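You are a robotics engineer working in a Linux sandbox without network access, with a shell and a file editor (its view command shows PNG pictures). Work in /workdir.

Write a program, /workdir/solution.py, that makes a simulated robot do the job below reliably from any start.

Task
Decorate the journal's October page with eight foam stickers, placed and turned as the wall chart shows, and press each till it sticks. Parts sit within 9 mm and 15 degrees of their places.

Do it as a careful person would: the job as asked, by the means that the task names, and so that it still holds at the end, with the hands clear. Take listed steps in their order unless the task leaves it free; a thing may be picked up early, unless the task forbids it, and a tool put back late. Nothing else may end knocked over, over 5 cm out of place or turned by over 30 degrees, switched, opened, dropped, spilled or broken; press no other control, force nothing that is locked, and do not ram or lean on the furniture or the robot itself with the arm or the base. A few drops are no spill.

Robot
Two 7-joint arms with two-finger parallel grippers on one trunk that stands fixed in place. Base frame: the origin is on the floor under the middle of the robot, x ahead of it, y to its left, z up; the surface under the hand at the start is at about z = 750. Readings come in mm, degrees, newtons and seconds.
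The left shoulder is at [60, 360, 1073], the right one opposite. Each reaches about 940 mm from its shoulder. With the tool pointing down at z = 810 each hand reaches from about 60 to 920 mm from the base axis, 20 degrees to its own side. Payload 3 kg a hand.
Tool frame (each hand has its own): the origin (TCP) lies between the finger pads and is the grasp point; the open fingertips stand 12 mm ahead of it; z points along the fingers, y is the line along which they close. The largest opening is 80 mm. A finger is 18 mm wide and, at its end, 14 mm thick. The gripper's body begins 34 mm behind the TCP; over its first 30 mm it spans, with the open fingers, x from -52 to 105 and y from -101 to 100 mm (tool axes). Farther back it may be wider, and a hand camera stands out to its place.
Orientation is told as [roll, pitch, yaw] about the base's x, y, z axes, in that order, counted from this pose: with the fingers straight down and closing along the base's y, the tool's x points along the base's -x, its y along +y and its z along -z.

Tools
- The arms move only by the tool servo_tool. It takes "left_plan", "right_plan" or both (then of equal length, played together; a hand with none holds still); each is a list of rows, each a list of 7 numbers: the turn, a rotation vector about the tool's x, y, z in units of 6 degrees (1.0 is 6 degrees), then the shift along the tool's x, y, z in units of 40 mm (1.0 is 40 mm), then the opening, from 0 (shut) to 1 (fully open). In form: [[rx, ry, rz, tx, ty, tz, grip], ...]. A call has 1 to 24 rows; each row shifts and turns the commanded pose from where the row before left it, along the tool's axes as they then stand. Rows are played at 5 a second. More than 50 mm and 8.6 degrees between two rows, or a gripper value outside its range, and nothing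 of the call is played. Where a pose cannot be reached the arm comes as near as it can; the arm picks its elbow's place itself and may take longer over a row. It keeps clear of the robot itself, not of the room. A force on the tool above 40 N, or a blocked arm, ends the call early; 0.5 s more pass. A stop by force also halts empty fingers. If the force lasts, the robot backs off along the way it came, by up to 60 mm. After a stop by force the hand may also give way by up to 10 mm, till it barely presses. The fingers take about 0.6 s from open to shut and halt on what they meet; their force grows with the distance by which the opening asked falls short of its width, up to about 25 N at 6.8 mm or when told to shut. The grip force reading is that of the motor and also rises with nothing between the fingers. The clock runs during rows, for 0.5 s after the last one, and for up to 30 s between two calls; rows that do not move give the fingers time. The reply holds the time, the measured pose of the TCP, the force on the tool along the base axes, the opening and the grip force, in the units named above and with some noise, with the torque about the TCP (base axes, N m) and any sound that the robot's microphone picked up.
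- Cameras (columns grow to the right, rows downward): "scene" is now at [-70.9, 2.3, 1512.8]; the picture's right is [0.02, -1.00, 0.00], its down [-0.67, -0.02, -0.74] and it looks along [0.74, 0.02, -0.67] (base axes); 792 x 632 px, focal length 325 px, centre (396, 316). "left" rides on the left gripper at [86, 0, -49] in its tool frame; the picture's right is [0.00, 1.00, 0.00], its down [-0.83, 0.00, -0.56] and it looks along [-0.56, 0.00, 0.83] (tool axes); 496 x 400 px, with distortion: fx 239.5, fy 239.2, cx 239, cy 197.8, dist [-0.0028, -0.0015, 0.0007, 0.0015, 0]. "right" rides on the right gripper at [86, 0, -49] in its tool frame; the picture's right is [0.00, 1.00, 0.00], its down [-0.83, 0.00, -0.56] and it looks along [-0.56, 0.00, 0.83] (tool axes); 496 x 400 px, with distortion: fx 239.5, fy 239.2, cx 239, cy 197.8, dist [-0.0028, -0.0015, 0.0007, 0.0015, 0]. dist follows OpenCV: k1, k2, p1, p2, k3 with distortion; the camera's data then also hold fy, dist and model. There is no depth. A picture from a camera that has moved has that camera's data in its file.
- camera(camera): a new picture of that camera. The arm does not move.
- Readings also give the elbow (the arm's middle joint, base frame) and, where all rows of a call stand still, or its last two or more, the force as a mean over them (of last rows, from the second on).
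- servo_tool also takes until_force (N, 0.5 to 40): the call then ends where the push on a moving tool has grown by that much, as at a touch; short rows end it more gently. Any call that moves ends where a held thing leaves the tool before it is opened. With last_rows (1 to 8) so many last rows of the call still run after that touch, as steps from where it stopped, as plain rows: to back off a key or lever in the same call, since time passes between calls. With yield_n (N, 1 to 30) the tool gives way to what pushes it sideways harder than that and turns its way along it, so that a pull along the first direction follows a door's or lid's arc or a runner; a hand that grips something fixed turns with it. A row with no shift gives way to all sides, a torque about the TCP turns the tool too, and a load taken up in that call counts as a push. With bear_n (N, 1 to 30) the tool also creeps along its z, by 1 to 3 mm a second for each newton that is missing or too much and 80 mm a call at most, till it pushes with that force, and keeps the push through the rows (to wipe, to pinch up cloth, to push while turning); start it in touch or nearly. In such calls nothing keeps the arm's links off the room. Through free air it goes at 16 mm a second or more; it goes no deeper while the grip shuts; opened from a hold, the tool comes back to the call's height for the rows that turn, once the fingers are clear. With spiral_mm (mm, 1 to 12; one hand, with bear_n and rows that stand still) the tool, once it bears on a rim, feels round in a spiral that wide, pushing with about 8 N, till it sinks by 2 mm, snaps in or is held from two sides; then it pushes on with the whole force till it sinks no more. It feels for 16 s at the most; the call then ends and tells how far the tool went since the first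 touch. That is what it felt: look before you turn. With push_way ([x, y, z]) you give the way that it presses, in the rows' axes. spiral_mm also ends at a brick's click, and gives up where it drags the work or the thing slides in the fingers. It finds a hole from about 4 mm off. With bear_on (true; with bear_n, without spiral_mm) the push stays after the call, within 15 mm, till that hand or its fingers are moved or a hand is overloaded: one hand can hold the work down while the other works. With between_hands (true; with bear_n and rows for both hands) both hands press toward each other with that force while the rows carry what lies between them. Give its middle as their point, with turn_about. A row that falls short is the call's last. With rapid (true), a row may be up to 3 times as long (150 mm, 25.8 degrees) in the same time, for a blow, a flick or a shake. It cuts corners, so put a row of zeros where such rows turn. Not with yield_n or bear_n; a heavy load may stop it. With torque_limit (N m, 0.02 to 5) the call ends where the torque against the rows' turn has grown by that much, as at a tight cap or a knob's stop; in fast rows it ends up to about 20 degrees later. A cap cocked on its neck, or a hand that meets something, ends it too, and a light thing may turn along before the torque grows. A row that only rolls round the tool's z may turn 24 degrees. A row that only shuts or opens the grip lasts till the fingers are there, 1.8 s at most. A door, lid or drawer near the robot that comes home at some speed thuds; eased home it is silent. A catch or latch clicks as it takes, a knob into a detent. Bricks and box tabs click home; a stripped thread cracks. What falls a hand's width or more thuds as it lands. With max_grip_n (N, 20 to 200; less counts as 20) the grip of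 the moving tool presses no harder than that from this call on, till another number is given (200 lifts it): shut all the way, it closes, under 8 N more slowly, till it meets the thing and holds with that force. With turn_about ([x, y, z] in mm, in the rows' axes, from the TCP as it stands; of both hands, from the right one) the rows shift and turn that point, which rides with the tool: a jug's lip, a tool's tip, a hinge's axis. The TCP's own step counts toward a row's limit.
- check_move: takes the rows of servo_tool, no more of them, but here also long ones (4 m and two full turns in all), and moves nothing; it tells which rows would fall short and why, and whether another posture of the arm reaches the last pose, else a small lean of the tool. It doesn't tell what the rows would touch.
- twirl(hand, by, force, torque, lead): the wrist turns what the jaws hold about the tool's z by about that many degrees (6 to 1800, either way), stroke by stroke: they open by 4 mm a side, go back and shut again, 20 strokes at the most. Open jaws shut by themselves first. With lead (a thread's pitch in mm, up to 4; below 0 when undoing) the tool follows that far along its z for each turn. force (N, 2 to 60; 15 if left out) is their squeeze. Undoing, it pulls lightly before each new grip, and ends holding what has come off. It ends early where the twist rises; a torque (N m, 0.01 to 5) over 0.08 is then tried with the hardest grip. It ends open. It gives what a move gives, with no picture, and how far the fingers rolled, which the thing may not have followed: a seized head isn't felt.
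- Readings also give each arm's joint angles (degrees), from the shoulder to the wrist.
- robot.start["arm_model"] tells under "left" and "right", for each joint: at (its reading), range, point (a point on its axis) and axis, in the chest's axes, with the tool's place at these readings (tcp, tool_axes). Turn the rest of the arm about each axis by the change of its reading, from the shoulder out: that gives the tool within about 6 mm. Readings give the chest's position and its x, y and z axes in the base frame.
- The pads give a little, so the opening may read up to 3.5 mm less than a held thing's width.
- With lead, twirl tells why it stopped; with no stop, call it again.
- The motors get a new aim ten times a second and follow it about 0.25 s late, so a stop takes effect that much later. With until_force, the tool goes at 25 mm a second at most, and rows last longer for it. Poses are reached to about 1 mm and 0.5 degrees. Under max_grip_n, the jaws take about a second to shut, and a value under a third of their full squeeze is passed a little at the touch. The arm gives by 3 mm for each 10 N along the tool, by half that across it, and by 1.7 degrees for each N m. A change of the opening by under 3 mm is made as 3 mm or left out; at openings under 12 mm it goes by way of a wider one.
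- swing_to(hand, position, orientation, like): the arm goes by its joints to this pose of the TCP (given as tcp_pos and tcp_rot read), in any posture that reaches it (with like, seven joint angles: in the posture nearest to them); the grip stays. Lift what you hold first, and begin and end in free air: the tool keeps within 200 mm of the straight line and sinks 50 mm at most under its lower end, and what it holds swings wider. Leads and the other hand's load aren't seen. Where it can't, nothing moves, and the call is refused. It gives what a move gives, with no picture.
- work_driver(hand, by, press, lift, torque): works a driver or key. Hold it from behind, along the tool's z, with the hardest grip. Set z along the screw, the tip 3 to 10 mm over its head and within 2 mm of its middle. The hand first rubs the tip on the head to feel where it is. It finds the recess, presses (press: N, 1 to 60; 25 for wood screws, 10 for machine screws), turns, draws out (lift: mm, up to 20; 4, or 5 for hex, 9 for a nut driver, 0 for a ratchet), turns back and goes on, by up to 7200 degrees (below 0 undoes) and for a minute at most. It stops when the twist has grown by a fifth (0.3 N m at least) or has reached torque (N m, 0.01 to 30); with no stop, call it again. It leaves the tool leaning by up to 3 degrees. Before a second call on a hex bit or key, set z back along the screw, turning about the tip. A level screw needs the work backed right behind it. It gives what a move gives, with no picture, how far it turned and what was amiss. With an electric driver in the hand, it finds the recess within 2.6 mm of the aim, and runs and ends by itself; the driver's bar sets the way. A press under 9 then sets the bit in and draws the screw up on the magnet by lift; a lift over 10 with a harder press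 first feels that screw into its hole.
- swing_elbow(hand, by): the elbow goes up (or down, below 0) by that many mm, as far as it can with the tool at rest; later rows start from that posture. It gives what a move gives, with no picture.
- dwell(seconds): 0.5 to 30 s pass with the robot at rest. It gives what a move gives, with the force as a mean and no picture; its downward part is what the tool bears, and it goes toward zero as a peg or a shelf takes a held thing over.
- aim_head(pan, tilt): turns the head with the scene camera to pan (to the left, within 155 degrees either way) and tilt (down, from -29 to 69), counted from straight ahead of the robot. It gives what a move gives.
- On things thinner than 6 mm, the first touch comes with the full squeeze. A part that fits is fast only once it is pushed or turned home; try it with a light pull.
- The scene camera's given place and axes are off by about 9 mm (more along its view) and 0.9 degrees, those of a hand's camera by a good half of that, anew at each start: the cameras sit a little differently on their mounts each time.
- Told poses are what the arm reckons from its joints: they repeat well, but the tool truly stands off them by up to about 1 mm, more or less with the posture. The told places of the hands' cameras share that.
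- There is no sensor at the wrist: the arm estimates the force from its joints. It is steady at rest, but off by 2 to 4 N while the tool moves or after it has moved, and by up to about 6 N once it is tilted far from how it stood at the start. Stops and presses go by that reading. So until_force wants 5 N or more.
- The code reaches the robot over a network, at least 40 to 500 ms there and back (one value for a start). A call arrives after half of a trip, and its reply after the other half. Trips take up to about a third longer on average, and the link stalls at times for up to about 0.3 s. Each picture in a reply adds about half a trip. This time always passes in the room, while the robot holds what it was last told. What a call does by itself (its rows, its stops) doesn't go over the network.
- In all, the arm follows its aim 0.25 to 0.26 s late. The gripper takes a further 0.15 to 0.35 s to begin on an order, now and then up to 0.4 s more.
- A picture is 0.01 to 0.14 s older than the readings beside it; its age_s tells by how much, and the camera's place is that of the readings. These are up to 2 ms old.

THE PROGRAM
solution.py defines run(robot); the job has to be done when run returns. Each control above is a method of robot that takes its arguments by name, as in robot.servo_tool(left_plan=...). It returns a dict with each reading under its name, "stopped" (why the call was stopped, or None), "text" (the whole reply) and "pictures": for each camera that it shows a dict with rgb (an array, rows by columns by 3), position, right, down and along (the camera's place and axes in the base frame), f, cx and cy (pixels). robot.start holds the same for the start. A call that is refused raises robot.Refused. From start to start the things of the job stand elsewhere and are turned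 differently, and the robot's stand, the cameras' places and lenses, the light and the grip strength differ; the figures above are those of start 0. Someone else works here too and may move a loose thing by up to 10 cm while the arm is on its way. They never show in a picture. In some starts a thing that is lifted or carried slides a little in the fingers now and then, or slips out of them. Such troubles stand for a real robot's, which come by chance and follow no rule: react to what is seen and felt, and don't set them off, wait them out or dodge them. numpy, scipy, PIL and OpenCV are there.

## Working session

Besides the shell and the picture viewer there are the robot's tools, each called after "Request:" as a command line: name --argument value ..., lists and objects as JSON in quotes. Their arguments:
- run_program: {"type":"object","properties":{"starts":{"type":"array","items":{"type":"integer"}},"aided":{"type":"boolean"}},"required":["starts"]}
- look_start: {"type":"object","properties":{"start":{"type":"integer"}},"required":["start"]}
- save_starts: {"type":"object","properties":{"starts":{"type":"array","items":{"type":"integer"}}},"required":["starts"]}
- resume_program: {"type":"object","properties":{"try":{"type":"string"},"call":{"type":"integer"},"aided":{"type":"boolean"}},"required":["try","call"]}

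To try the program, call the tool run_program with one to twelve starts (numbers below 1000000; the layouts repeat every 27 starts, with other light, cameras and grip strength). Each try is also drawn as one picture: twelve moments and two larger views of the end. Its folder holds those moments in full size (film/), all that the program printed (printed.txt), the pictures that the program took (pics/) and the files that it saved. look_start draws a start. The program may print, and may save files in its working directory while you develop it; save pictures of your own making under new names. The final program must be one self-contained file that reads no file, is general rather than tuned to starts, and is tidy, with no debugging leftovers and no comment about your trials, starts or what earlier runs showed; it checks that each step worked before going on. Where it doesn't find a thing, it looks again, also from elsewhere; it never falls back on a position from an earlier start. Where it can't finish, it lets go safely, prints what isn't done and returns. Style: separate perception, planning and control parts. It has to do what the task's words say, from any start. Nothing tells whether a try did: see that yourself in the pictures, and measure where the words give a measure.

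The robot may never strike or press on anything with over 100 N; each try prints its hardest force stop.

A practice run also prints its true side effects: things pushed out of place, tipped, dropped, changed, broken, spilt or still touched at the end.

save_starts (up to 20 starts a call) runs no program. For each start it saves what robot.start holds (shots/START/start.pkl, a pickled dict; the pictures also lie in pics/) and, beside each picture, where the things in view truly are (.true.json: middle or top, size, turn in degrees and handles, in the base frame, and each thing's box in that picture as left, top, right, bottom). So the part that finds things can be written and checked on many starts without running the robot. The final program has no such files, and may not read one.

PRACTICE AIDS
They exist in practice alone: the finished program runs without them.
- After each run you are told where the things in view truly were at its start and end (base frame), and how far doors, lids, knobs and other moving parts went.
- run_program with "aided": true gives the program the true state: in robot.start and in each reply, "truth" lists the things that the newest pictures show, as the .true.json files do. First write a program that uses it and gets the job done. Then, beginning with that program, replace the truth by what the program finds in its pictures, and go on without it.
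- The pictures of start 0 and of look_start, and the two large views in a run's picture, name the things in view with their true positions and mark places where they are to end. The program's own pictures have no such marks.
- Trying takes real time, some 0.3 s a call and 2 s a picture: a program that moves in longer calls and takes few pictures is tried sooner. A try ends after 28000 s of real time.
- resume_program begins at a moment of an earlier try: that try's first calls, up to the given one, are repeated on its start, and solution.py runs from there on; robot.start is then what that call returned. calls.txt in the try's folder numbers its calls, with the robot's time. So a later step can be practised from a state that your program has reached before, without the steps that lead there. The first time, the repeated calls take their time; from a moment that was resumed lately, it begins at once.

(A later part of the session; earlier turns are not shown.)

Request:
run_program --starts '[0,3,10,14,21,24]' --aided true

```text
start 0: the program ran to its end; ended at 909 s after 438 calls; force stops 0; side effects: none; picture: runs/027_start0/film.png
truly, at the start (base frame, mm): foam ice cream sticker middle [848.0, -97.0, 780.0], turned -99.0 degrees; foam donut sticker middle [730.0, -22.0, 780.0], turned -99.0 degrees; foam ice lolly sticker middle [789.0, -31.0, 780.0], turned -99.0 degrees; foam macaron sticker middle [856.0, -41.0, 780.0], turned -99.0 degrees; foam cupcake sticker middle [713.0, -133.0, 780.0], turned -99.0 degrees; foam cheesecake sticker middle [781.0, -86.0, 780.0], turned -99.0 degrees; foam chocolate cake sticker middle [772.0, -142.0, 780.0], turned -99.0 degrees; foam strawberry sticker middle [721.0, -78.0, 780.0],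 turned -99.0 degrees; thermal printer design dial middle [629.0, -252.0, 807.0], turned to -0.0 degrees (shut -45.0, open 45.0); print key middle [627.0, -280.0, 802.0], slid to -0.0 (shut 0.0, open 2.0); thermal printer power switch middle [625.0, -299.0, 805.0], slid to 0.0 (shut 0.0, open 10.0); thermal printer lid middle [699.0, -280.0, 805.0], turned to -0.0 degrees (shut 0.0, open 105.0); thermal printer middle [642.0, -280.0, 778.0], turned -90.0 degrees; magenta gel pen cap middle [658.0, 103.0, 885.0], turned 67.0 degrees; pink highlighter cap middle [675.0, 135.0, 866.0], turned 77.0 degrees; grey fineliner cap middle [704.0, 147.0, 879.0], turned 170.0 degrees
truly, at the end (base frame, mm): foam ice cream sticker middle [849.0, -97.0, 780.0], turned -99.0 degrees; foam donut sticker middle [730.0, -23.0, 780.0], turned -99.0 degrees; foam ice lolly sticker middle [364.0, 233.0, 761.0], turned -146.0 degrees; foam macaron sticker middle [411.0, 19.0, 752.0], turned 168.0 degrees; foam cupcake sticker middle [505.0, -5.0, 763.0], turned 61.0 degrees; foam cheesecake sticker middle [781.0, -87.0, 780.0], turned -99.0 degrees; foam chocolate cake sticker middle [773.0, -142.0, 780.0], turned -99.0 degrees; foam strawberry sticker middle [428.0, 185.0, 752.0], turned -166.0 degrees; cupcake sticker middle [558.0, 548.0, 762.0], turned -94.0 degrees; donut sticker middle [606.0, 541.0, 759.0], turned -94.0 degrees; washi tape roll middle [535.0, 618.0, 757.0], turned -20.0 degrees; sticker pack middle [633.0, 509.0, 757.0], turned -94.0 degrees; sticker book cover middle [570.0, 495.0, 757.0], turned to -0.0 degrees (shut 0.0, open 175.0); macaron sticker middle [563.0, 479.0, 761.0], turned -91.0 degrees; ice cream sticker middle [617.0, 486.0, 758.0], turned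 -94.0 degrees; sticker book middle [570.0, 495.0, 753.0], turned -94.0 degrees
truly, parts that move: thermal printer design dial turns from -45 (shut) to 45 (open) degrees: -0 at the start, -0 to -0 on the way, -0 at the end; print key slides from 0 (shut) to 2 (open) mm: -0 at the start, -0 to -0 on the way, -0 at the end; thermal printer power switch slides from 0 (shut) to 10 (open) mm: 0 at the start, 0 to 0 on the way, 0 at the end; thermal printer lid turns from 0 (shut) to 105 (open) degrees: -0 at the start, -0 to -0 on the way, -0 at the end; sticker sheet fold turns from 0 (shut) to 70 (open) degrees: 0 at the start, 0 to 0 on the way, 0 at the end; sticker pack end flap turns from 0 (shut) to 178 (open) degrees: -0 at the start, -0 to -0 on the way, -0 at the end; sticker sheet fold turns from 0 (shut) to 70 (open) degrees: -0 at the start, -0 to -0 on the way, -0 at the end; sticker sheet fold turns from 0 (shut) to 70 (open) degrees: 0 at the start, 0 to 0 on the way, 0 at the end

start 3: the program ran to its end; ended at 882 s after 417 calls; force stops 0; side effects: none; picture: runs/027_start3/film.png
truly, at the start (base frame, mm): foam ice cream sticker middle [881.0, -170.0, 780.0], turned -90.0 degrees; foam donut sticker middle [752.0, -114.0, 780.0], turned -90.0 degrees; foam ice lolly sticker middle [812.0, -114.0, 780.0], turned -90.0 degrees; foam macaron sticker middle [880.0, -114.0, 780.0], turned -90.0 degrees; foam cupcake sticker middle [753.0, -226.0, 780.0], turned -90.0 degrees; foam cheesecake sticker middle [813.0, -170.0, 780.0], turned -90.0 degrees; foam chocolate cake sticker middle [813.0, -226.0, 780.0], turned -90.0 degrees; foam strawberry sticker middle [753.0, -170.0, 780.0], turned -90.0 degrees; grey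 fineliner cap middle [704.0, 47.0, 879.0], turned 170.0 degrees; pink highlighter cap middle [675.0, 35.0, 866.0], turned 77.0 degrees; tracker page fold middle [606.0, 217.0, 764.0], turned to 0.0 degrees (shut 0.0, open 60.0); tracker page fold middle [606.0, 241.0, 766.0], turned to -0.6 degrees (shut 0.0, open 60.0); tracker page middle [606.0, 205.0, 761.0], turned to -0.3 degrees (shut 0.0, open 124.0); magenta gel pen cap middle [658.0, 3.0, 885.0], turned 67.0 degrees; tracker page fold middle [606.0, 281.0, 763.0], turned to 0.8 degrees (shut 0.0, open 60.0); mint highlighter cap middle [728.0, 25.0, 866.0], turned 119.0 degrees
truly, at the end (base frame, mm): 
truly, parts that move: tracker page fold turns from 0 (shut) to 60 (open) degrees: 0 at the start, 0 to 0 on the way, 0 at the end; tracker page fold turns from 0 (shut) to 60 (open) degrees: -0.6 at the start, -0.6 to -0.6 on the way, -0.6 at the end; tracker page turns from 0 (shut) to 124 (open) degrees: -0.3 at the start, -0.5 to -0.3 on the way, -0.5 at the end; tracker page fold turns from 0 (shut) to 60 (open) degrees: 0.8 at the start, 0.8 to 0.8 on the way, 0.8 at the end; sticker pack end flap turns from 0 (shut) to 178 (open) degrees: -0 at the start, -0 to -0 on the way, -0 at the end; thermal printer power switch slides from 0 (shut) to 10 (open) mm: 0 at the start, 0 to 0 on the way, 0 at the end; print key slides from 0 (shut) to 2 (open) mm: -0 at the start, -0 to -0 on the way, -0 at the end; thermal printer design dial turns from -45 (shut) to 45 (open) degrees: -0 at the start, -0 to -0 on the way, -0 at the end

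start 10: the program ran to its end; ended at 1132 s after 457 calls; force stops 0; side effects: none; picture: runs/027_start10/film.png
truly, at the start (base frame, mm): foam ice cream sticker middle [828.0, 9.0, 780.0], turned -96.0 degrees; foam donut sticker middle [706.0, 78.0, 780.0], turned -96.0 degrees; foam ice lolly sticker middle [766.0, 72.0, 780.0], turned -96.0 degrees; foam macaron sticker middle [834.0, 65.0, 780.0], turned -96.0 degrees; foam cupcake sticker middle [695.0, -33.0, 780.0], turned -96.0 degrees; foam cheesecake sticker middle [760.0, 16.0, 780.0], turned -96.0 degrees; foam chocolate cake sticker middle [754.0, -39.0, 780.0], turned -96.0 degrees; foam strawberry sticker middle [701.0, 23.0, 780.0], turned -96.0 degrees; magenta gel pen cap middle [658.0, 203.0, 885.0], turned 67.0 degrees; black fineliner cap middle [669.0, 179.0, 879.0], turned 64.0 degrees; pink highlighter cap middle [675.0, 235.0, 866.0], turned 77.0 degrees; blue fineliner cap middle [693.0, 168.0, 879.0], turned 82.0 degrees; thermal printer design dial middle [629.0, -152.0, 807.0], turned to -0.0 degrees (shut -45.0, open 45.0); grey fineliner cap middle [704.0, 247.0, 879.0], turned 170.0 degrees; print key middle [627.0, -180.0, 802.0], slid to -0.0 (shut 0.0, open 2.0); thermal printer power switch middle [625.0, -199.0, 805.0], slid to 0.0 (shut 0.0, open 10.0)
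truly, at the end (base frame, mm): 
truly, parts that move: thermal printer design dial turns from -45 (shut) to 45 (open) degrees: -0 at the start, -0 to -0 on the way, -0 at the end; print key slides from 0 (shut) to 2 (open) mm: -0 at the start, -0 to -0 on the way, -0 at the end; thermal printer power switch slides from 0 (shut) to 10 (open) mm: 0 at the start, 0 to 0 on the way, 0 at the end; sticker sheet fold turns from 0 (shut) to 70 (open) degrees: 0 at the start, 0 to 0 on the way, 0 at the end; sticker pack end flap turns from 0 (shut) to 178 (open) degrees: -0 at the start, -0 to -0 on the way, -0 at the end; sticker book cover turns from 0 (shut) to 175 (open) degrees: -0 at the start, -0 to -0 on the way, -0 at the end; sticker sheet fold turns from 0 (shut) to 70 (open) degrees: -0 at the start, -0 to -0 on the way, -0 at the end; tracker page fold turns from 0 (shut) to 60 (open) degrees: 0.9 at the start, 0 to 0.9 on the way, 0.9 at the end

start 14: the program crashed; ended at 599 s after 300 calls; force stops 0; side effects: none; picture: runs/027_start14/film.png
truly, at the start (base frame, mm): foam ice cream sticker middle [851.0, 14.0, 780.0], turned -89.0 degrees; foam donut sticker middle [721.0, 67.0, 780.0], turned -89.0 degrees; foam ice lolly sticker middle [781.0, 68.0, 780.0], turned -89.0 degrees; foam macaron sticker middle [849.0, 70.0, 780.0], turned -89.0 degrees; foam cupcake sticker middle [724.0, -45.0, 780.0], turned -89.0 degrees; foam cheesecake sticker middle [783.0, 12.0, 780.0], turned -89.0 degrees; foam chocolate cake sticker middle [784.0, -44.0, 780.0], turned -89.0 degrees; foam strawberry sticker middle [723.0, 11.0, 780.0], turned -89.0 degrees; magenta gel pen cap middle [658.0, 203.0, 885.0], turned 67.0 degrees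; pink highlighter cap middle [675.0, 235.0, 866.0], turned 77.0 degrees; black fineliner cap middle [669.0, 179.0, 879.0], turned 64.0 degrees; grey fineliner cap middle [704.0, 247.0, 879.0], turned 170.0 degrees; blue fineliner cap middle [693.0, 168.0, 879.0], turned 82.0 degrees; thermal printer design dial middle [629.0, -152.0, 807.0], turned to -0.0 degrees (shut -45.0, open 45.0); magenta gel pen middle [668.0, 204.0, 827.0], turned 67.0 degrees; print key middle [627.0, -180.0, 802.0], slid to -0.0 (shut 0.0, open 2.0)
truly, at the end (base frame, mm): 
truly, parts that move: thermal printer design dial turns from -45 (shut) to 45 (open) degrees: -0 at the start, -0 to -0 on the way, -0 at the end; print key slides from 0 (shut) to 2 (open) mm: -0 at the start, -0 to -0 on the way, -0 at the end; thermal printer power switch slides from 0 (shut) to 10 (open) mm: 0 at the start, 0 to 0 on the way, 0 at the end; thermal printer lid turns from 0 (shut) to 105 (open) degrees: -0 at the start, -0 to -0 on the way, -0 at the end; sticker sheet fold turns from 0 (shut) to 70 (open) degrees: 0 at the start, 0 to 0 on the way, -0 at the end; sticker pack end flap turns from 0 (shut) to 178 (open) degrees: -0 at the start, -0 to -0 on the way, -0 at the end; sticker sheet fold turns from 0 (shut) to 70 (open) degrees: 0 at the start, 0 to 0 on the way, 0 at the end; sticker book cover turns from 0 (shut) to 175 (open) degrees: -0 at the start, -0 to -0 on the way, -0 at the end
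Traceback (most recent call last):
  File "solution.py", line 2200, in run
    job.withdraw()
    ~~~~~~~~~~~~^^
  File "solution.py", line 2099, in outer
    r = inner(self, *a, **k)
  File "solution.py", line 2044, in withdraw
    self.park()
    ~~~~~~~~~^^
  File "solution.py", line 1541, in park
    self.go(arm, PARKED[arm.hand])
    ~~~~~~~^^^^^^^^^^^^^^^^^^^^^^^
  File "solution.py", line 1519, in go
    arm.follow(plan_route(arm.hand, arm.pose, pose, self.desk.obstacles, arm.holding), pace)
               ~~~~~~~~~~^^^^^^^^^^^^^^^^^^^^^^^^^^^^^^^^^^^^^^^^^^^^^^^^^^^^^^^^^^^^
  File "solution.py", line 914, in plan_route
    raise OutOfReach(f"the {hand} arm has no free way")
<run_path>.OutOfReach: the left arm has no free way

start 21: the program crashed; ended at 812 s after 385 calls; force stops 0; side effects: none; picture: runs/027_start21/film.png
truly, at the start (base frame, mm): foam ice cream sticker middle [823.0, -8.0, 780.0], turned -87.0 degrees; foam donut sticker middle [691.0, 41.0, 780.0], turned -87.0 degrees; foam ice lolly sticker middle [751.0, 45.0, 780.0], turned -87.0 degrees; foam macaron sticker middle [819.0, 48.0, 780.0], turned -87.0 degrees; foam cupcake sticker middle [697.0, -71.0, 780.0], turned -87.0 degrees; foam cheesecake sticker middle [754.0, -11.0, 780.0], turned -87.0 degrees; foam chocolate cake sticker middle [757.0, -67.0, 780.0], turned -87.0 degrees; foam strawberry sticker middle [694.0, -15.0, 780.0], turned -87.0 degrees; thermal printer design dial middle [629.0, -202.0, 807.0], turned to -0.0 degrees (shut -45.0, open 45.0); print key middle [627.0, -230.0, 802.0], slid to -0.0 (shut 0.0, open 2.0); thermal printer power switch middle [625.0, -249.0, 805.0], slid to 0.0 (shut 0.0, open 10.0); magenta gel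 pen cap middle [658.0, 153.0, 885.0], turned 67.0 degrees; pink highlighter cap middle [675.0, 185.0, 866.0], turned 77.0 degrees; grey fineliner cap middle [704.0, 197.0, 879.0], turned 170.0 degrees; thermal printer lid middle [699.0, -230.0, 805.0], turned to -0.0 degrees (shut 0.0, open 105.0); black fineliner cap middle [669.0, 129.0, 879.0], turned 64.0 degrees
truly, at the end (base frame, mm): 
truly, parts that move: thermal printer design dial turns from -45 (shut) to 45 (open) degrees: -0 at the start, -0 to -0 on the way, -0 at the end; print key slides from 0 (shut) to 2 (open) mm: -0 at the start, -0 to -0 on the way, -0 at the end; thermal printer power switch slides from 0 (shut) to 10 (open) mm: 0 at the start, 0 to 0 on the way, 0 at the end; thermal printer lid turns from 0 (shut) to 105 (open) degrees: -0 at the start, -0 to -0 on the way, -0 at the end; sticker sheet fold turns from 0 (shut) to 70 (open) degrees: 0 at the start, 0 to 0 on the way, 0 at the end; sticker pack end flap turns from 0 (shut) to 178 (open) degrees: -0 at the start, -0 to -0 on the way, -0 at the end; sticker sheet fold turns from 0 (shut) to 70 (open) degrees: -0 at the start, -0 to -0 on the way, -0 at the end; sticker sheet fold turns from 0 (shut) to 70 (open) degrees: 0 at the start, 0 to 0 on the way, 0 at the end
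Traceback (most recent call last):
  File "solution.py", line 2200, in run
    job.withdraw()
    ~~~~~~~~~~~~^^
  File "solution.py", line 2099, in outer
    r = inner(self, *a, **k)
  File "solution.py", line 2044, in withdraw
    self.park()
    ~~~~~~~~~^^
  File "solution.py", line 1541, in park
    self.go(arm, PARKED[arm.hand])
    ~~~~~~~^^^^^^^^^^^^^^^^^^^^^^^
  File "solution.py", line 1519, in go
    arm.follow(plan_route(arm.hand, arm.pose, pose, self.desk.obstacles, arm.holding), pace)
               ~~~~~~~~~~^^^^^^^^^^^^^^^^^^^^^^^^^^^^^^^^^^^^^^^^^^^^^^^^^^^^^^^^^^^^
  File "solution.py", line 914, in plan_route
    raise OutOfReach(f"the {hand} arm has no free way")
<run_path>.OutOfReach: the left arm has no free way

start 24: the program ran to its end; ended at 822 s after 355 calls; force stops 0; side effects: none; picture: runs/027_start24/film.png
truly, at the start (base frame, mm): foam ice cream sticker middle [880.0, -180.0, 780.0], turned -88.0 degrees; foam donut sticker middle [749.0, -130.0, 780.0], turned -88.0 degrees; foam ice lolly sticker middle [809.0, -127.0, 780.0], turned -88.0 degrees; foam macaron sticker middle [877.0, -124.0, 780.0], turned -88.0 degrees; foam cupcake sticker middle [754.0, -241.0, 780.0], turned -88.0 degrees; foam cheesecake sticker middle [811.0, -183.0, 780.0], turned -88.0 degrees; foam chocolate cake sticker middle [814.0, -239.0, 780.0], turned -88.0 degrees; foam strawberry sticker middle [751.0, -186.0, 780.0], turned -88.0 degrees; thermal printer design dial middle [679.0, -352.0, 807.0], turned to -0.0 degrees (shut -45.0, open 45.0); thermal printer power switch middle [675.0, -399.0, 805.0], slid to 0.0 (shut 0.0, open 10.0); print key middle [677.0, -380.0, 802.0], slid to -0.0 (shut 0.0, open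 2.0); grey fineliner cap middle [754.0, 47.0, 879.0], turned 170.0 degrees; magenta gel pen cap middle [708.0, 3.0, 885.0], turned 67.0 degrees; pink highlighter cap middle [725.0, 35.0, 866.0], turned 77.0 degrees; thermal printer lid middle [749.0, -380.0, 805.0], turned to -0.0 degrees (shut 0.0, open 105.0); thermal printer middle [692.0, -380.0, 778.0], turned -90.0 degrees
truly, at the end (base frame, mm): 
truly, parts that move: thermal printer design dial turns from -45 (shut) to 45 (open) degrees: -0 at the start, -0 to -0 on the way, -0 at the end; thermal printer power switch slides from 0 (shut) to 10 (open) mm: 0 at the start, 0 to 0 on the way, 0 at the end; print key slides from 0 (shut) to 2 (open) mm: -0 at the start, -0 to -0 on the way, -0 at the end; thermal printer lid turns from 0 (shut) to 105 (open) degrees: -0 at the start, -0 to -0 on the way, -0 at the end; sticker pack end flap turns from 0 (shut) to 178 (open) degrees: -0 at the start, -0 to -0 on the way, -0 at the end; tracker page fold turns from 0 (shut) to 60 (open) degrees: -0.6 at the start, -0.6 to 0 on the way, 0 at the end; tracker page fold turns from 0 (shut) to 60 (open) degrees: -0.6 at the start, -0.6 to -0.6 on the way, -0.6 at the end; tracker page fold turns from 0 (shut) to 60 (open) degrees: 0 at the start, 0 to 0 on the way, 0 at the end
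```

```bash
cd /workdir; for d in runs/027_*; do echo "== $d"; cat $d/fin.txt | sed 's#/80/#/#g' | cut -c1-260; done; grep -h -E 'STOP|raise_elbow' runs/027_*/log.txt | grep -v 'left the tool' | awk '{print $3,$4}' | sort -k2 -n | head -12 | tr '\n' ';'
```

```text
== runs/027_start0
macar: 0/36 flip @73,104 | -14/48 flip @81,-6 | -8/24 NO @49,-21 | -20/36 NO @89,15 | 
cupca: -8/36 flip @72,-11 | -14/36 NO @63,5 | 0/36 flip @51,0 | -14/48 LOST 92 | 
straw: -8/24 flip @39,8 | -20/36 FAIL(it wasn't where it had been se) -8/36 flip @57,7 | -14/36 flip @36,13 | 
ice l: 0/36 LOST 91 | 
== runs/027_start10
chees: 0/36 flip @34,-44 | -14/48 flip @135,18 | -8/24 flip @55,-91 | -20/36 flip @67,3 | 
cupca: -8/36 flip @11,47 | -14/36 flip @60,94 | 0/36 flip @77,-1 | -14/48 flip @58,-3 | 
ice l: -8/24 flip? @43,20 | -20/36 FAIL(the fingers didn't get hold of) -8/36 NO? @114,28 | -14/36 flip @115,-14 | 
straw: 0/36 NO @95,-1 | -14/48 FAIL(it slipped out of the fingers) -8/24 flip @45,-6 | -20/36 flip? @28,2 | 
== runs/027_start14
donut: -20/36 flip @36,5 | -8/36 flip @84,7 | -14/36 FAIL(it wasn't where it had been se) 0/36 flip? @91,-2 | 
ice c: -14/48 FAIL(the fingers didn't get hold of) -8/24 FAIL(no grip on it is within reach ) -20/36 FAIL(no grip on it is within reach ) -8/36 FAIL(no grip on it is within reach ) 
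cupca: -14/36 FAIL(the left arm has no free way) 0/36 FAIL(the left arm has no free way) -14/48 FAIL(the left arm has no free way) -8/24 FAIL(the left arm has no free way) 
chees: -20/36 LOST 0 | 
== runs/027_start21
donut: -14/48 flip @83,0 | -8/24 flip @42,-3 | -20/36 NO @58,46 | -8/36 flip? @98,6 | 
chees: -14/36 flip? @36,-100 | 0/36 NO? @54,48 | -14/48 FAIL(it wasn't where it had been se) -8/24 flip? @30,38 | 
macar: -20/36 flip? @45,23 | -8/36 flip? @57,-2 | -14/36 flip? @63,3 | 0/36 NO? @-4,6 | 
ice c: -14/48 LOST 0 | 
== runs/027_start24
choco: -8/36 flip @52,19 | -14/36 NO @57,-22 | 0/36 flip @49,3 | -14/48 flip? @61,-5 | 
chees: -8/24 NO? @33,-65 | -20/36 flip? @63,0 | -8/36 flip? @54,23 | -14/36 FAIL(it wasn't where it had been se) 
ice c: 0/36 LOST 0 | 
straw: -14/48 flip? @70,78 | -8/24 LOST 0 | 
== runs/027_start3
ice l: 0/36 NO @145,10 | -14/48 LOST 91 | 
cupca: -8/24 flip? @53,16 | -20/36 NO? @39,94 | -8/36 flip @81,15 | -14/36 NO @79,47 | 
macar: 0/36 flip @50,-1 | -14/48 flip @43,-5 | -8/24 flip @58,-14 | -20/36 NO @66,-21 | 
chees: -8/36 NO @64,-100 | -14/36 flip? @67,-4 | 0/36 FAIL(it wasn't where it had been se) -14/48 NO? @51,73 | 
raise_elbow 1006;raise_elbow 1090;raise_elbow 1111;raise_elbow 1164;raise_elbow 1168;raise_elbow 1178;raise_elbow 1196;raise_elbow 1211;raise_elbow 1214;raise_elbow 1218;raise_elbow 1218;raise_elbow 1227;
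```

```bash
cd /workdir && for s in 14 21 24; do echo == $s; grep -n -m1 -B7 -A1 'no free way' runs/027_start$s/log.txt | cut -c1-210; done; grep -n -B3 -A6 'locate ice cream\|hunt ice cream' runs/027_start24/log.txt | cut -c1-200 | head -30; tail -12 runs/027_start21/log.txt | cut -c1-200; tail -2 runs/027_start21/bias.txt;  tail -2 runs/027_start14/bias.txt
```

```text
== 14
95- 335.8 c172     plan [[-0.31 left <x-0.3 y1.7 yaw288 t-14 d5.0 o33.6 w30.6 c-0.3>] None]
96- 335.8 c172     pick left cupcake <x-0.3 y1.7 yaw288 t-14 d5.0 o33.6 w30.6 c-0.3>
97- 345.9 c176        last_look left cupcake [7.00 12.00] -> (723.8 -46.0 782.0 -19.0) 
98- 350.8 c178        feel_down [724.1 -44.4 787.8 -91.  -14. ] 11.00 -> False left pose [724.1 -44.6 788.4 -91.2 -13.9] F [-0.1 -0.4  0.1] open 42.9 asked 42.6 sq 0.0 elbow [  1  70  43  67 -37  50 -49] z1120
99- 353.2 c179       STOP stopped in row 7 (left hand): the held thing left the tool; the comman left pose [724.1 -44.5 788.5 -91.2 -13.9] F [-0.1 -0.3  0. ] open 23.0 asked 24.6 sq 19.2 elbow [  1  70  43  67 
100- 363.7 c184        grip 30.58 6.00 -> True left pose [724.1 -44.5 788.5 -91.2 -13.9] F [-0.1 -0.2  0. ] open 28.3 asked 27.8 sq 1.1 elbow [  1  70  43  67 -37  50 -49] z1120
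101- 365.8 c185     topple left cupcake <x-0.3 y1.7 yaw288 t-14 d5.0 o33.6 w30.6 c-0.3>
102: 365.8 c185       !! topple OutOfReach the left arm has no free way
103- 365.8 c185     !! transfer OutOfReach the left arm has no free way
== 21
204- 802.5 c379        let_go_moving [ 336.   176.8  806.  -118.5   80. ] 70.82 -> None left pose [ 335.7  176.1  806.1 -118.7   80. ] F [0.9 0.6 0.4] open 71.2 asked 70.8 sq 0.1 elbow [-77 -40 144 140 -37  69 
205- 808.3 c381   hunt ice cream
206- 808.3 c381     !! hunt Impasse it wasn't found
207- 808.3 c381   !! locate Impasse it wasn't found
208- 808.3 c381   let_go
209- 811.0 c382   withdraw
210- 811.0 c382     let_go
211: 812.2 c383     !! withdraw OutOfReach the left arm has no free way
== 24
113- 509.5 c225      confirm tint (439.4 -17.6 754.0 -17.0) -> (439.6 -17.0 753.2 -16.4 lean 2 -1) 
114- 509.5 c225    locate cheesecake -> (439.6 -17.0 754.0 -16.4) off [199.57 16.68] 
115- 516.1 c228    note_rack View (805.9 -177.6 778.0 3.1) -> None (805.8 -177.2 778.0 3.0) rails [-54.5   5.4  73.7]
116: 516.1 c228    locate ice cream -> (882.8 -178.7 782.0 -7.4) off [385.43 7.65] 
117- 516.1 c228   transfer ice cream inf
118- 516.1 c228     plan [[4.25 right <x-3.5 y-8.9 yaw60 t-20 d5.0 o48.1 w45.1 c1.8>] (588.0 95.3 761.0 0.3)]
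119- 516.1 c228     pick right ice cream <x-3.5 y-8.9 yaw60 t-20 d5.0 o48.1 w45.1 c1.8>
120- 526.1 c231        last_look right ice cream [7.00 12.00] -> (881.7 -179.1 782.0 -7.3) 
121- 532.3 c233        feel_down [ 877.2 -187.4  787.2   52.7  -20. ] 11.00 -> False right pose [ 877.2 -187.6  787.    52.8  -20.1] F [ 1.7 -1.1  1.3] open 57.0 asked 57.1 sq 0.0 elbow [  4  73  11  
122- 535.3 c234        grip 45.12 6.00 -> True right pose [ 877.3 -187.6  787.5   52.8  -20.1] F [ 1.9 -0.6  1.4] open 40.7 asked 39.1 sq 5.9 elbow [  4  73  11  48   4  45 -49] z1087
--
125- 550.9 c239        grip_as_held right ice cream <x-3.5 y-8.9 yaw60 t-20 d5.0 o48.1 w45.1 c1.8> -> <x-3.5 y-8.9 yaw60 t-20 d5.0 o48.1 w45.1 c1.8> 
126- 555.3 c241        feel_down [586.8  83.6 771.4  60.1 -20. ] 4.00 4.50 -> True right pose [587.2  83.7 771.   60.  -19.7] F [ 0.6 -0.9  1.1] open 40.7 asked 39.1 sq 5.7 elbow [ 31  45   9 105   6 
127- 571.0 c248    note_page View -> True right (655.1 128.5 757.0 0.1) []
128: 571.0 c248    locate ice cream -> (590.4 94.2 761.0 3.5) off [158.86 3.36] 
129- 571.0 c248   transfer ice cream inf
130- 571.0 c248     plan [[0.33 right <x-3.6 y-3.0 yaw90 t0 d0.0 o45.0 w45.0 c0.3>] None]
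131- 571.0 c248     pick right ice cream <x-3.6 y-3.0 yaw90 t0 d0.0 o45.0 w45.0 c0.3>
132- 578.1 c251        last_look right ice cream [7.00 12.00] -> (589.9 94.7 761.0 3.4) 
133- 583.3 c253        feel_down [586.5  91.5 769.   93.4   0. ] 4.00 4.50 -> True right pose [586.5  91.2 768.8  93.5  -0.2] F [ 1.  -1.7  1.4] open 55.5 asked 54.0 sq 0.1 elbow [ 32  50   9  89 -10 
134- 586.3 c254        grip 45.00 4.50 -> True right pose [586.5  91.1 768.9  93.5  -0.2] F [ 1.3 -1.9  0.9] open 41.4 asked 40.5 sq 3.9 elbow [ 32  50   9  89 -10  40 -47] z1213
--
136- 597.9 c258       raise_elbow 1321 right pose [ 457.1 -183.6  865.9  126.1   80. ] F [-1.3  4.2  2.8] open 41.4 asked 40.5 sq 4.6 elbow [ 34  26  15 135 -77  90 -16] z1321
137- 602.0 c260        let_go_moving [354.2 -40.4 806.  125.7  80. ] 70.00 -> None right pose [354.2 -39.8 805.5 125.3  80. ] F [-1.6  3.2  2.5] open 70.5 asked 70.0 sq 0.0 elbow [ 49  45  22 115 -63 
138- 610.6 c264    note_rack View (805.8 -177.2 778.0 3.0) -> None (805.8 -177.2 778.0 3.0) rails [-54.5   5.4  73.7]
139: 610.6 c264   hunt ice cream
140- 640.8 c275     !! hunt Impasse it wasn't found
141- 640.8 c275   !! locate Impasse it wasn't found
142- 640.8 c275   let_go
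143- 649.2 c279    note_rack View (805.8 -177.2 778.0 3.0) -> None (803.9 -177.1 778.0 3.3) rails [-54.5   5.4  73.7]
 785.1 c372       STOP stopped in row 6 (left hand): the held thing left the tool; the comman left pose [536.8 237.3 771.8 -89.6 -13.7] F [-1.2  2.4  2. ] open 41.8 asked 41.2 sq 1.2 elbow [-22  30  3
 787.0 c373        grip 45.72 4.50 -> True left pose [536.8 237.4 771.8 -89.6 -13.7] F [-1.2  2.4  1.9] open 42.2 asked 41.2 sq 2.3 elbow [-22  30  30 138  -5  13 -79] z1308
 788.6 c374     topple left ice cream <x-3.8 y-5.6 yaw270 t-14 d0.0 o45.8 w45.7 c2.1>
 798.6 c377       raise_elbow 1090 left pose [ 448.5  383.6  866.3 -118.4   79.9] F [ 0.7 -0.1 -1.1] open 42.2 asked 41.2 sq 2.5 elbow [-114  -21  141  153  -85   67  -10] z1343
 802.5 c379        let_go_moving [ 336.   176.8  806.  -118.5   80. ] 70.82 -> None left pose [ 335.7  176.1  806.1 -118.7   80. ] F [0.9 0.6 0.4] open 71.2 asked 70.8 sq 0.1 elbow [-77 -40 144 140 -3
 808.3 c381   hunt ice cream
 808.3 c381     !! hunt Impasse it wasn't found
 808.3 c381   !! locate Impasse it wasn't found
 808.3 c381   let_go
 811.0 c382   withdraw
 811.0 c382     let_go
 812.2 c383     !! withdraw OutOfReach the left arm has no free way
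left [-0.51, -0.31, -0.5] [633.0, 280.0, 923.0, 0.0, 15.0]
left [-0.47, -0.01, -0.87] [538.0, 238.0, 819.0, -90.0, -14.0]
left [-0.61, 0.5, -1.07] [612.0, 302.0, 924.0, -77.0, 15.0]
left [-0.6, 0.71, -0.85] [543.0, 309.0, 826.0, -79.0, -20.0]
```

```bash
cd /workdir && ls && wc -l parts/* && cat build.sh && cat parts/p0* parts/p1*
```

```text
__pycache__
build.sh
dev
parts
pics
runs
shots
solution.py
start0
view
   56 parts/p0_head.py
  122 parts/p1_geometry.py
  157 parts/p2_view.py
  101 parts/p3_patterns.py
  169 parts/p4_chart.py
  147 parts/p5_desk.py
  433 parts/p6_planning.py
  196 parts/p7_control.py
  686 parts/p8_job.py
 2067 total
#!/bin/bash
cd /workdir; cat parts/p*.py > solution.py
for f in "$@"; do cat dev/$f.py >> solution.py; done
python3 -m py_compile solution.py && wc -l solution.py
"""Decorate the journal's October page with foam stickers, as the wall chart shows.

The chart is read with a hand camera: it gives the look, outline and place of every sticker
and the lettering by which the page is recognised. Each sticker is then found, gripped by its
edges, laid on the page and measured there. When all lie right, each is pressed with a felt force.

Lengths are in mm, angles in degrees, forces in N; places are in the base frame unless said
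otherwise. The parts of this file: geometry, perception, planning, control, and the job.
"""

from collections import Counter, defaultdict
from dataclasses import dataclass
from functools import cached_property, lru_cache
from itertools import chain, product
from typing import NamedTuple

import cv2
import numpy as np
from scipy import ndimage
from scipy.optimize import least_squares
from scipy.spatial import cKDTree
from scipy.spatial.transform import Rotation

HANDS = ("left", "right")
STICKER_COUNT = 8

# The things of the job.
TABLE_Z = 750.0
PAGE_SIZE = np.array([210.0, 140.0])   # from bottom to top, and across
PAGE_Z = TABLE_Z + 7.0                 # face of the page
RAIL_Z = TABLE_Z + 28.0                # top of the rack's rails
RAIL_WIDTH = 12.0
RACK_FLOOR_Z = TABLE_Z + 8.0
RACK_HALF_SIZE = 90.0
THICKNESS = 4.0                        # of a sticker
BORDER = 1.5                           # white rim of a sticker around what is seen of its print

# The gripper, in tool axes.
FULL_OPENING = 80.0
TIP_REACH = 12.0                       # fingertips ahead of the TCP
FINGER_HALF_WIDTH = 9.0
FINGER_THICKNESS = 14.0
CAMERA_AT = np.array([86.0, 0.0, -49.2])
CAMERA_SLANT = 34.2                    # between the camera's view and the fingers


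class Failure(Exception):
    """A step could not be done; the text says why."""


class OutOfReach(Failure):
    """An arm could not get to a pose, though it met nothing."""


class Impasse(Failure):
    """There is no use in trying the step again before something else has changed."""


# ---------------------------------------------------------------------------------------------
# Geometry
# ---------------------------------------------------------------------------------------------

def wrapped(angle):
    return (angle + 180.0) % 360.0 - 180.0


def heading(angle):
    """Level unit vectors at these angles from the x axis."""
    return np.stack([np.cos(np.radians(angle)), np.sin(np.radians(angle))], -1)


def bearing(vector):
    return np.degrees(np.arctan2(vector[..., 1], vector[..., 0]))


def turned(points, angle):
    """Plane points turned about the origin; points and angles broadcast."""
    points = np.asarray(points, float)
    cos, sin = np.cos(np.radians(angle)), np.sin(np.radians(angle))
    x, y = points[..., 0], points[..., 1]
    return np.stack([cos * x - sin * y, sin * x + cos * y], -1)


def at_height(points, z):
    points = np.asarray(points, float)
    return np.concatenate([points, np.broadcast_to(z, points.shape[:-1])[..., None]], -1)


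def unit(vectors):
    return vectors / np.maximum(np.linalg.norm(vectors, axis=-1, keepdims=True), 1e-9)


def grid(xs, ys):
    """All pairs of the two, indexed [x, y]."""
    return np.stack(np.meshgrid(xs, ys, indexing="ij"), -1)


def disc(diameter):
    return cv2.getStructuringElement(cv2.MORPH_ELLIPSE, (int(diameter) | 1,) * 2)


class Place(NamedTuple):
    """Where a flat thing lies: the middle of its face, its turn, and how it then leans.

    The thing's own x axis points to its top as the chart shows it, its y axis to its left.
    Its lean is a level rotation vector.
    """
    x: float
    y: float
    z: float
    turn: float
    lean_x: float = 0.0
    lean_y: float = 0.0

    @property
    def xy(self):
        return np.array([self.x, self.y])

    @property
    def lean(self):
        return np.hypot(self.lean_x, self.lean_y)

    @property
    def tipping(self):
        return Rotation.from_rotvec([self.lean_x, self.lean_y, 0.0], degrees=True).as_matrix()

    def on_face(self, offsets):
        """Points in space, from level offsets from the middle that lean with the thing."""
        return np.array(self[:3]) + offsets @ self.tipping[:, :2].T

    def outward(self, points):
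        """Plane points in the thing's own axes -> in the axes that the place is given in."""
        return self.xy + turned(points, self.turn)

    def inward(self, points):
        return turned(np.asarray(points) - self.xy, -self.turn)

    def carrying(self, other):
        """The place of a thing that is given relative to this one."""
        return Place(*self.outward(other.xy), self.z + other.z, self.turn + other.turn)

    def relative_to(self, frame):
        return Place(*frame.inward(self.xy), self.z - frame.z, wrapped(self.turn - frame.turn))

    def offset_from(self, other):
        """Level distance and difference in turn."""
        return np.linalg.norm(self.xy - other.xy), abs(wrapped(self.turn - other.turn))


# A hand's pose is an array [x, y, z, yaw, tilt]: the TCP, the turn about the vertical, and the
# lean about the closing axis, which so stays level. A positive tilt raises the hand's camera.

def tool_axes(poses):
    """Matrices whose columns are the tool's x, y and z axes."""
    yaw, tilt = np.radians(poses[..., 3]), np.radians(poses[..., 4])
    cos_y, sin_y, cos_t, sin_t = np.cos(yaw), np.sin(yaw), np.cos(tilt), np.sin(tilt)
    return np.stack([np.stack([-cos_y * cos_t, -sin_y * cos_t, sin_t], -1),
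                     np.stack([-sin_y, cos_y, 0 * yaw], -1),
                     np.stack([-cos_y * sin_t, -sin_y * sin_t, -cos_t], -1)], -1)


def hand_place(pose):
    """The level frame that rides with a hand: its y axis is the closing axis."""
    return Place(*pose[:4])


def raised(pose, by):
    return pose + [0.0, 0.0, by, 0.0, 0.0]


def tip_depth(tilt):
    """How far the fingers' lowest edge lies under the TCP."""
    tilt = np.radians(np.abs(tilt))
    return TIP_REACH * np.cos(tilt) + FINGER_HALF_WIDTH * np.sin(tilt)


def box_corners(low, high):
    return np.array(list(product(*zip(low, high))), float)
```

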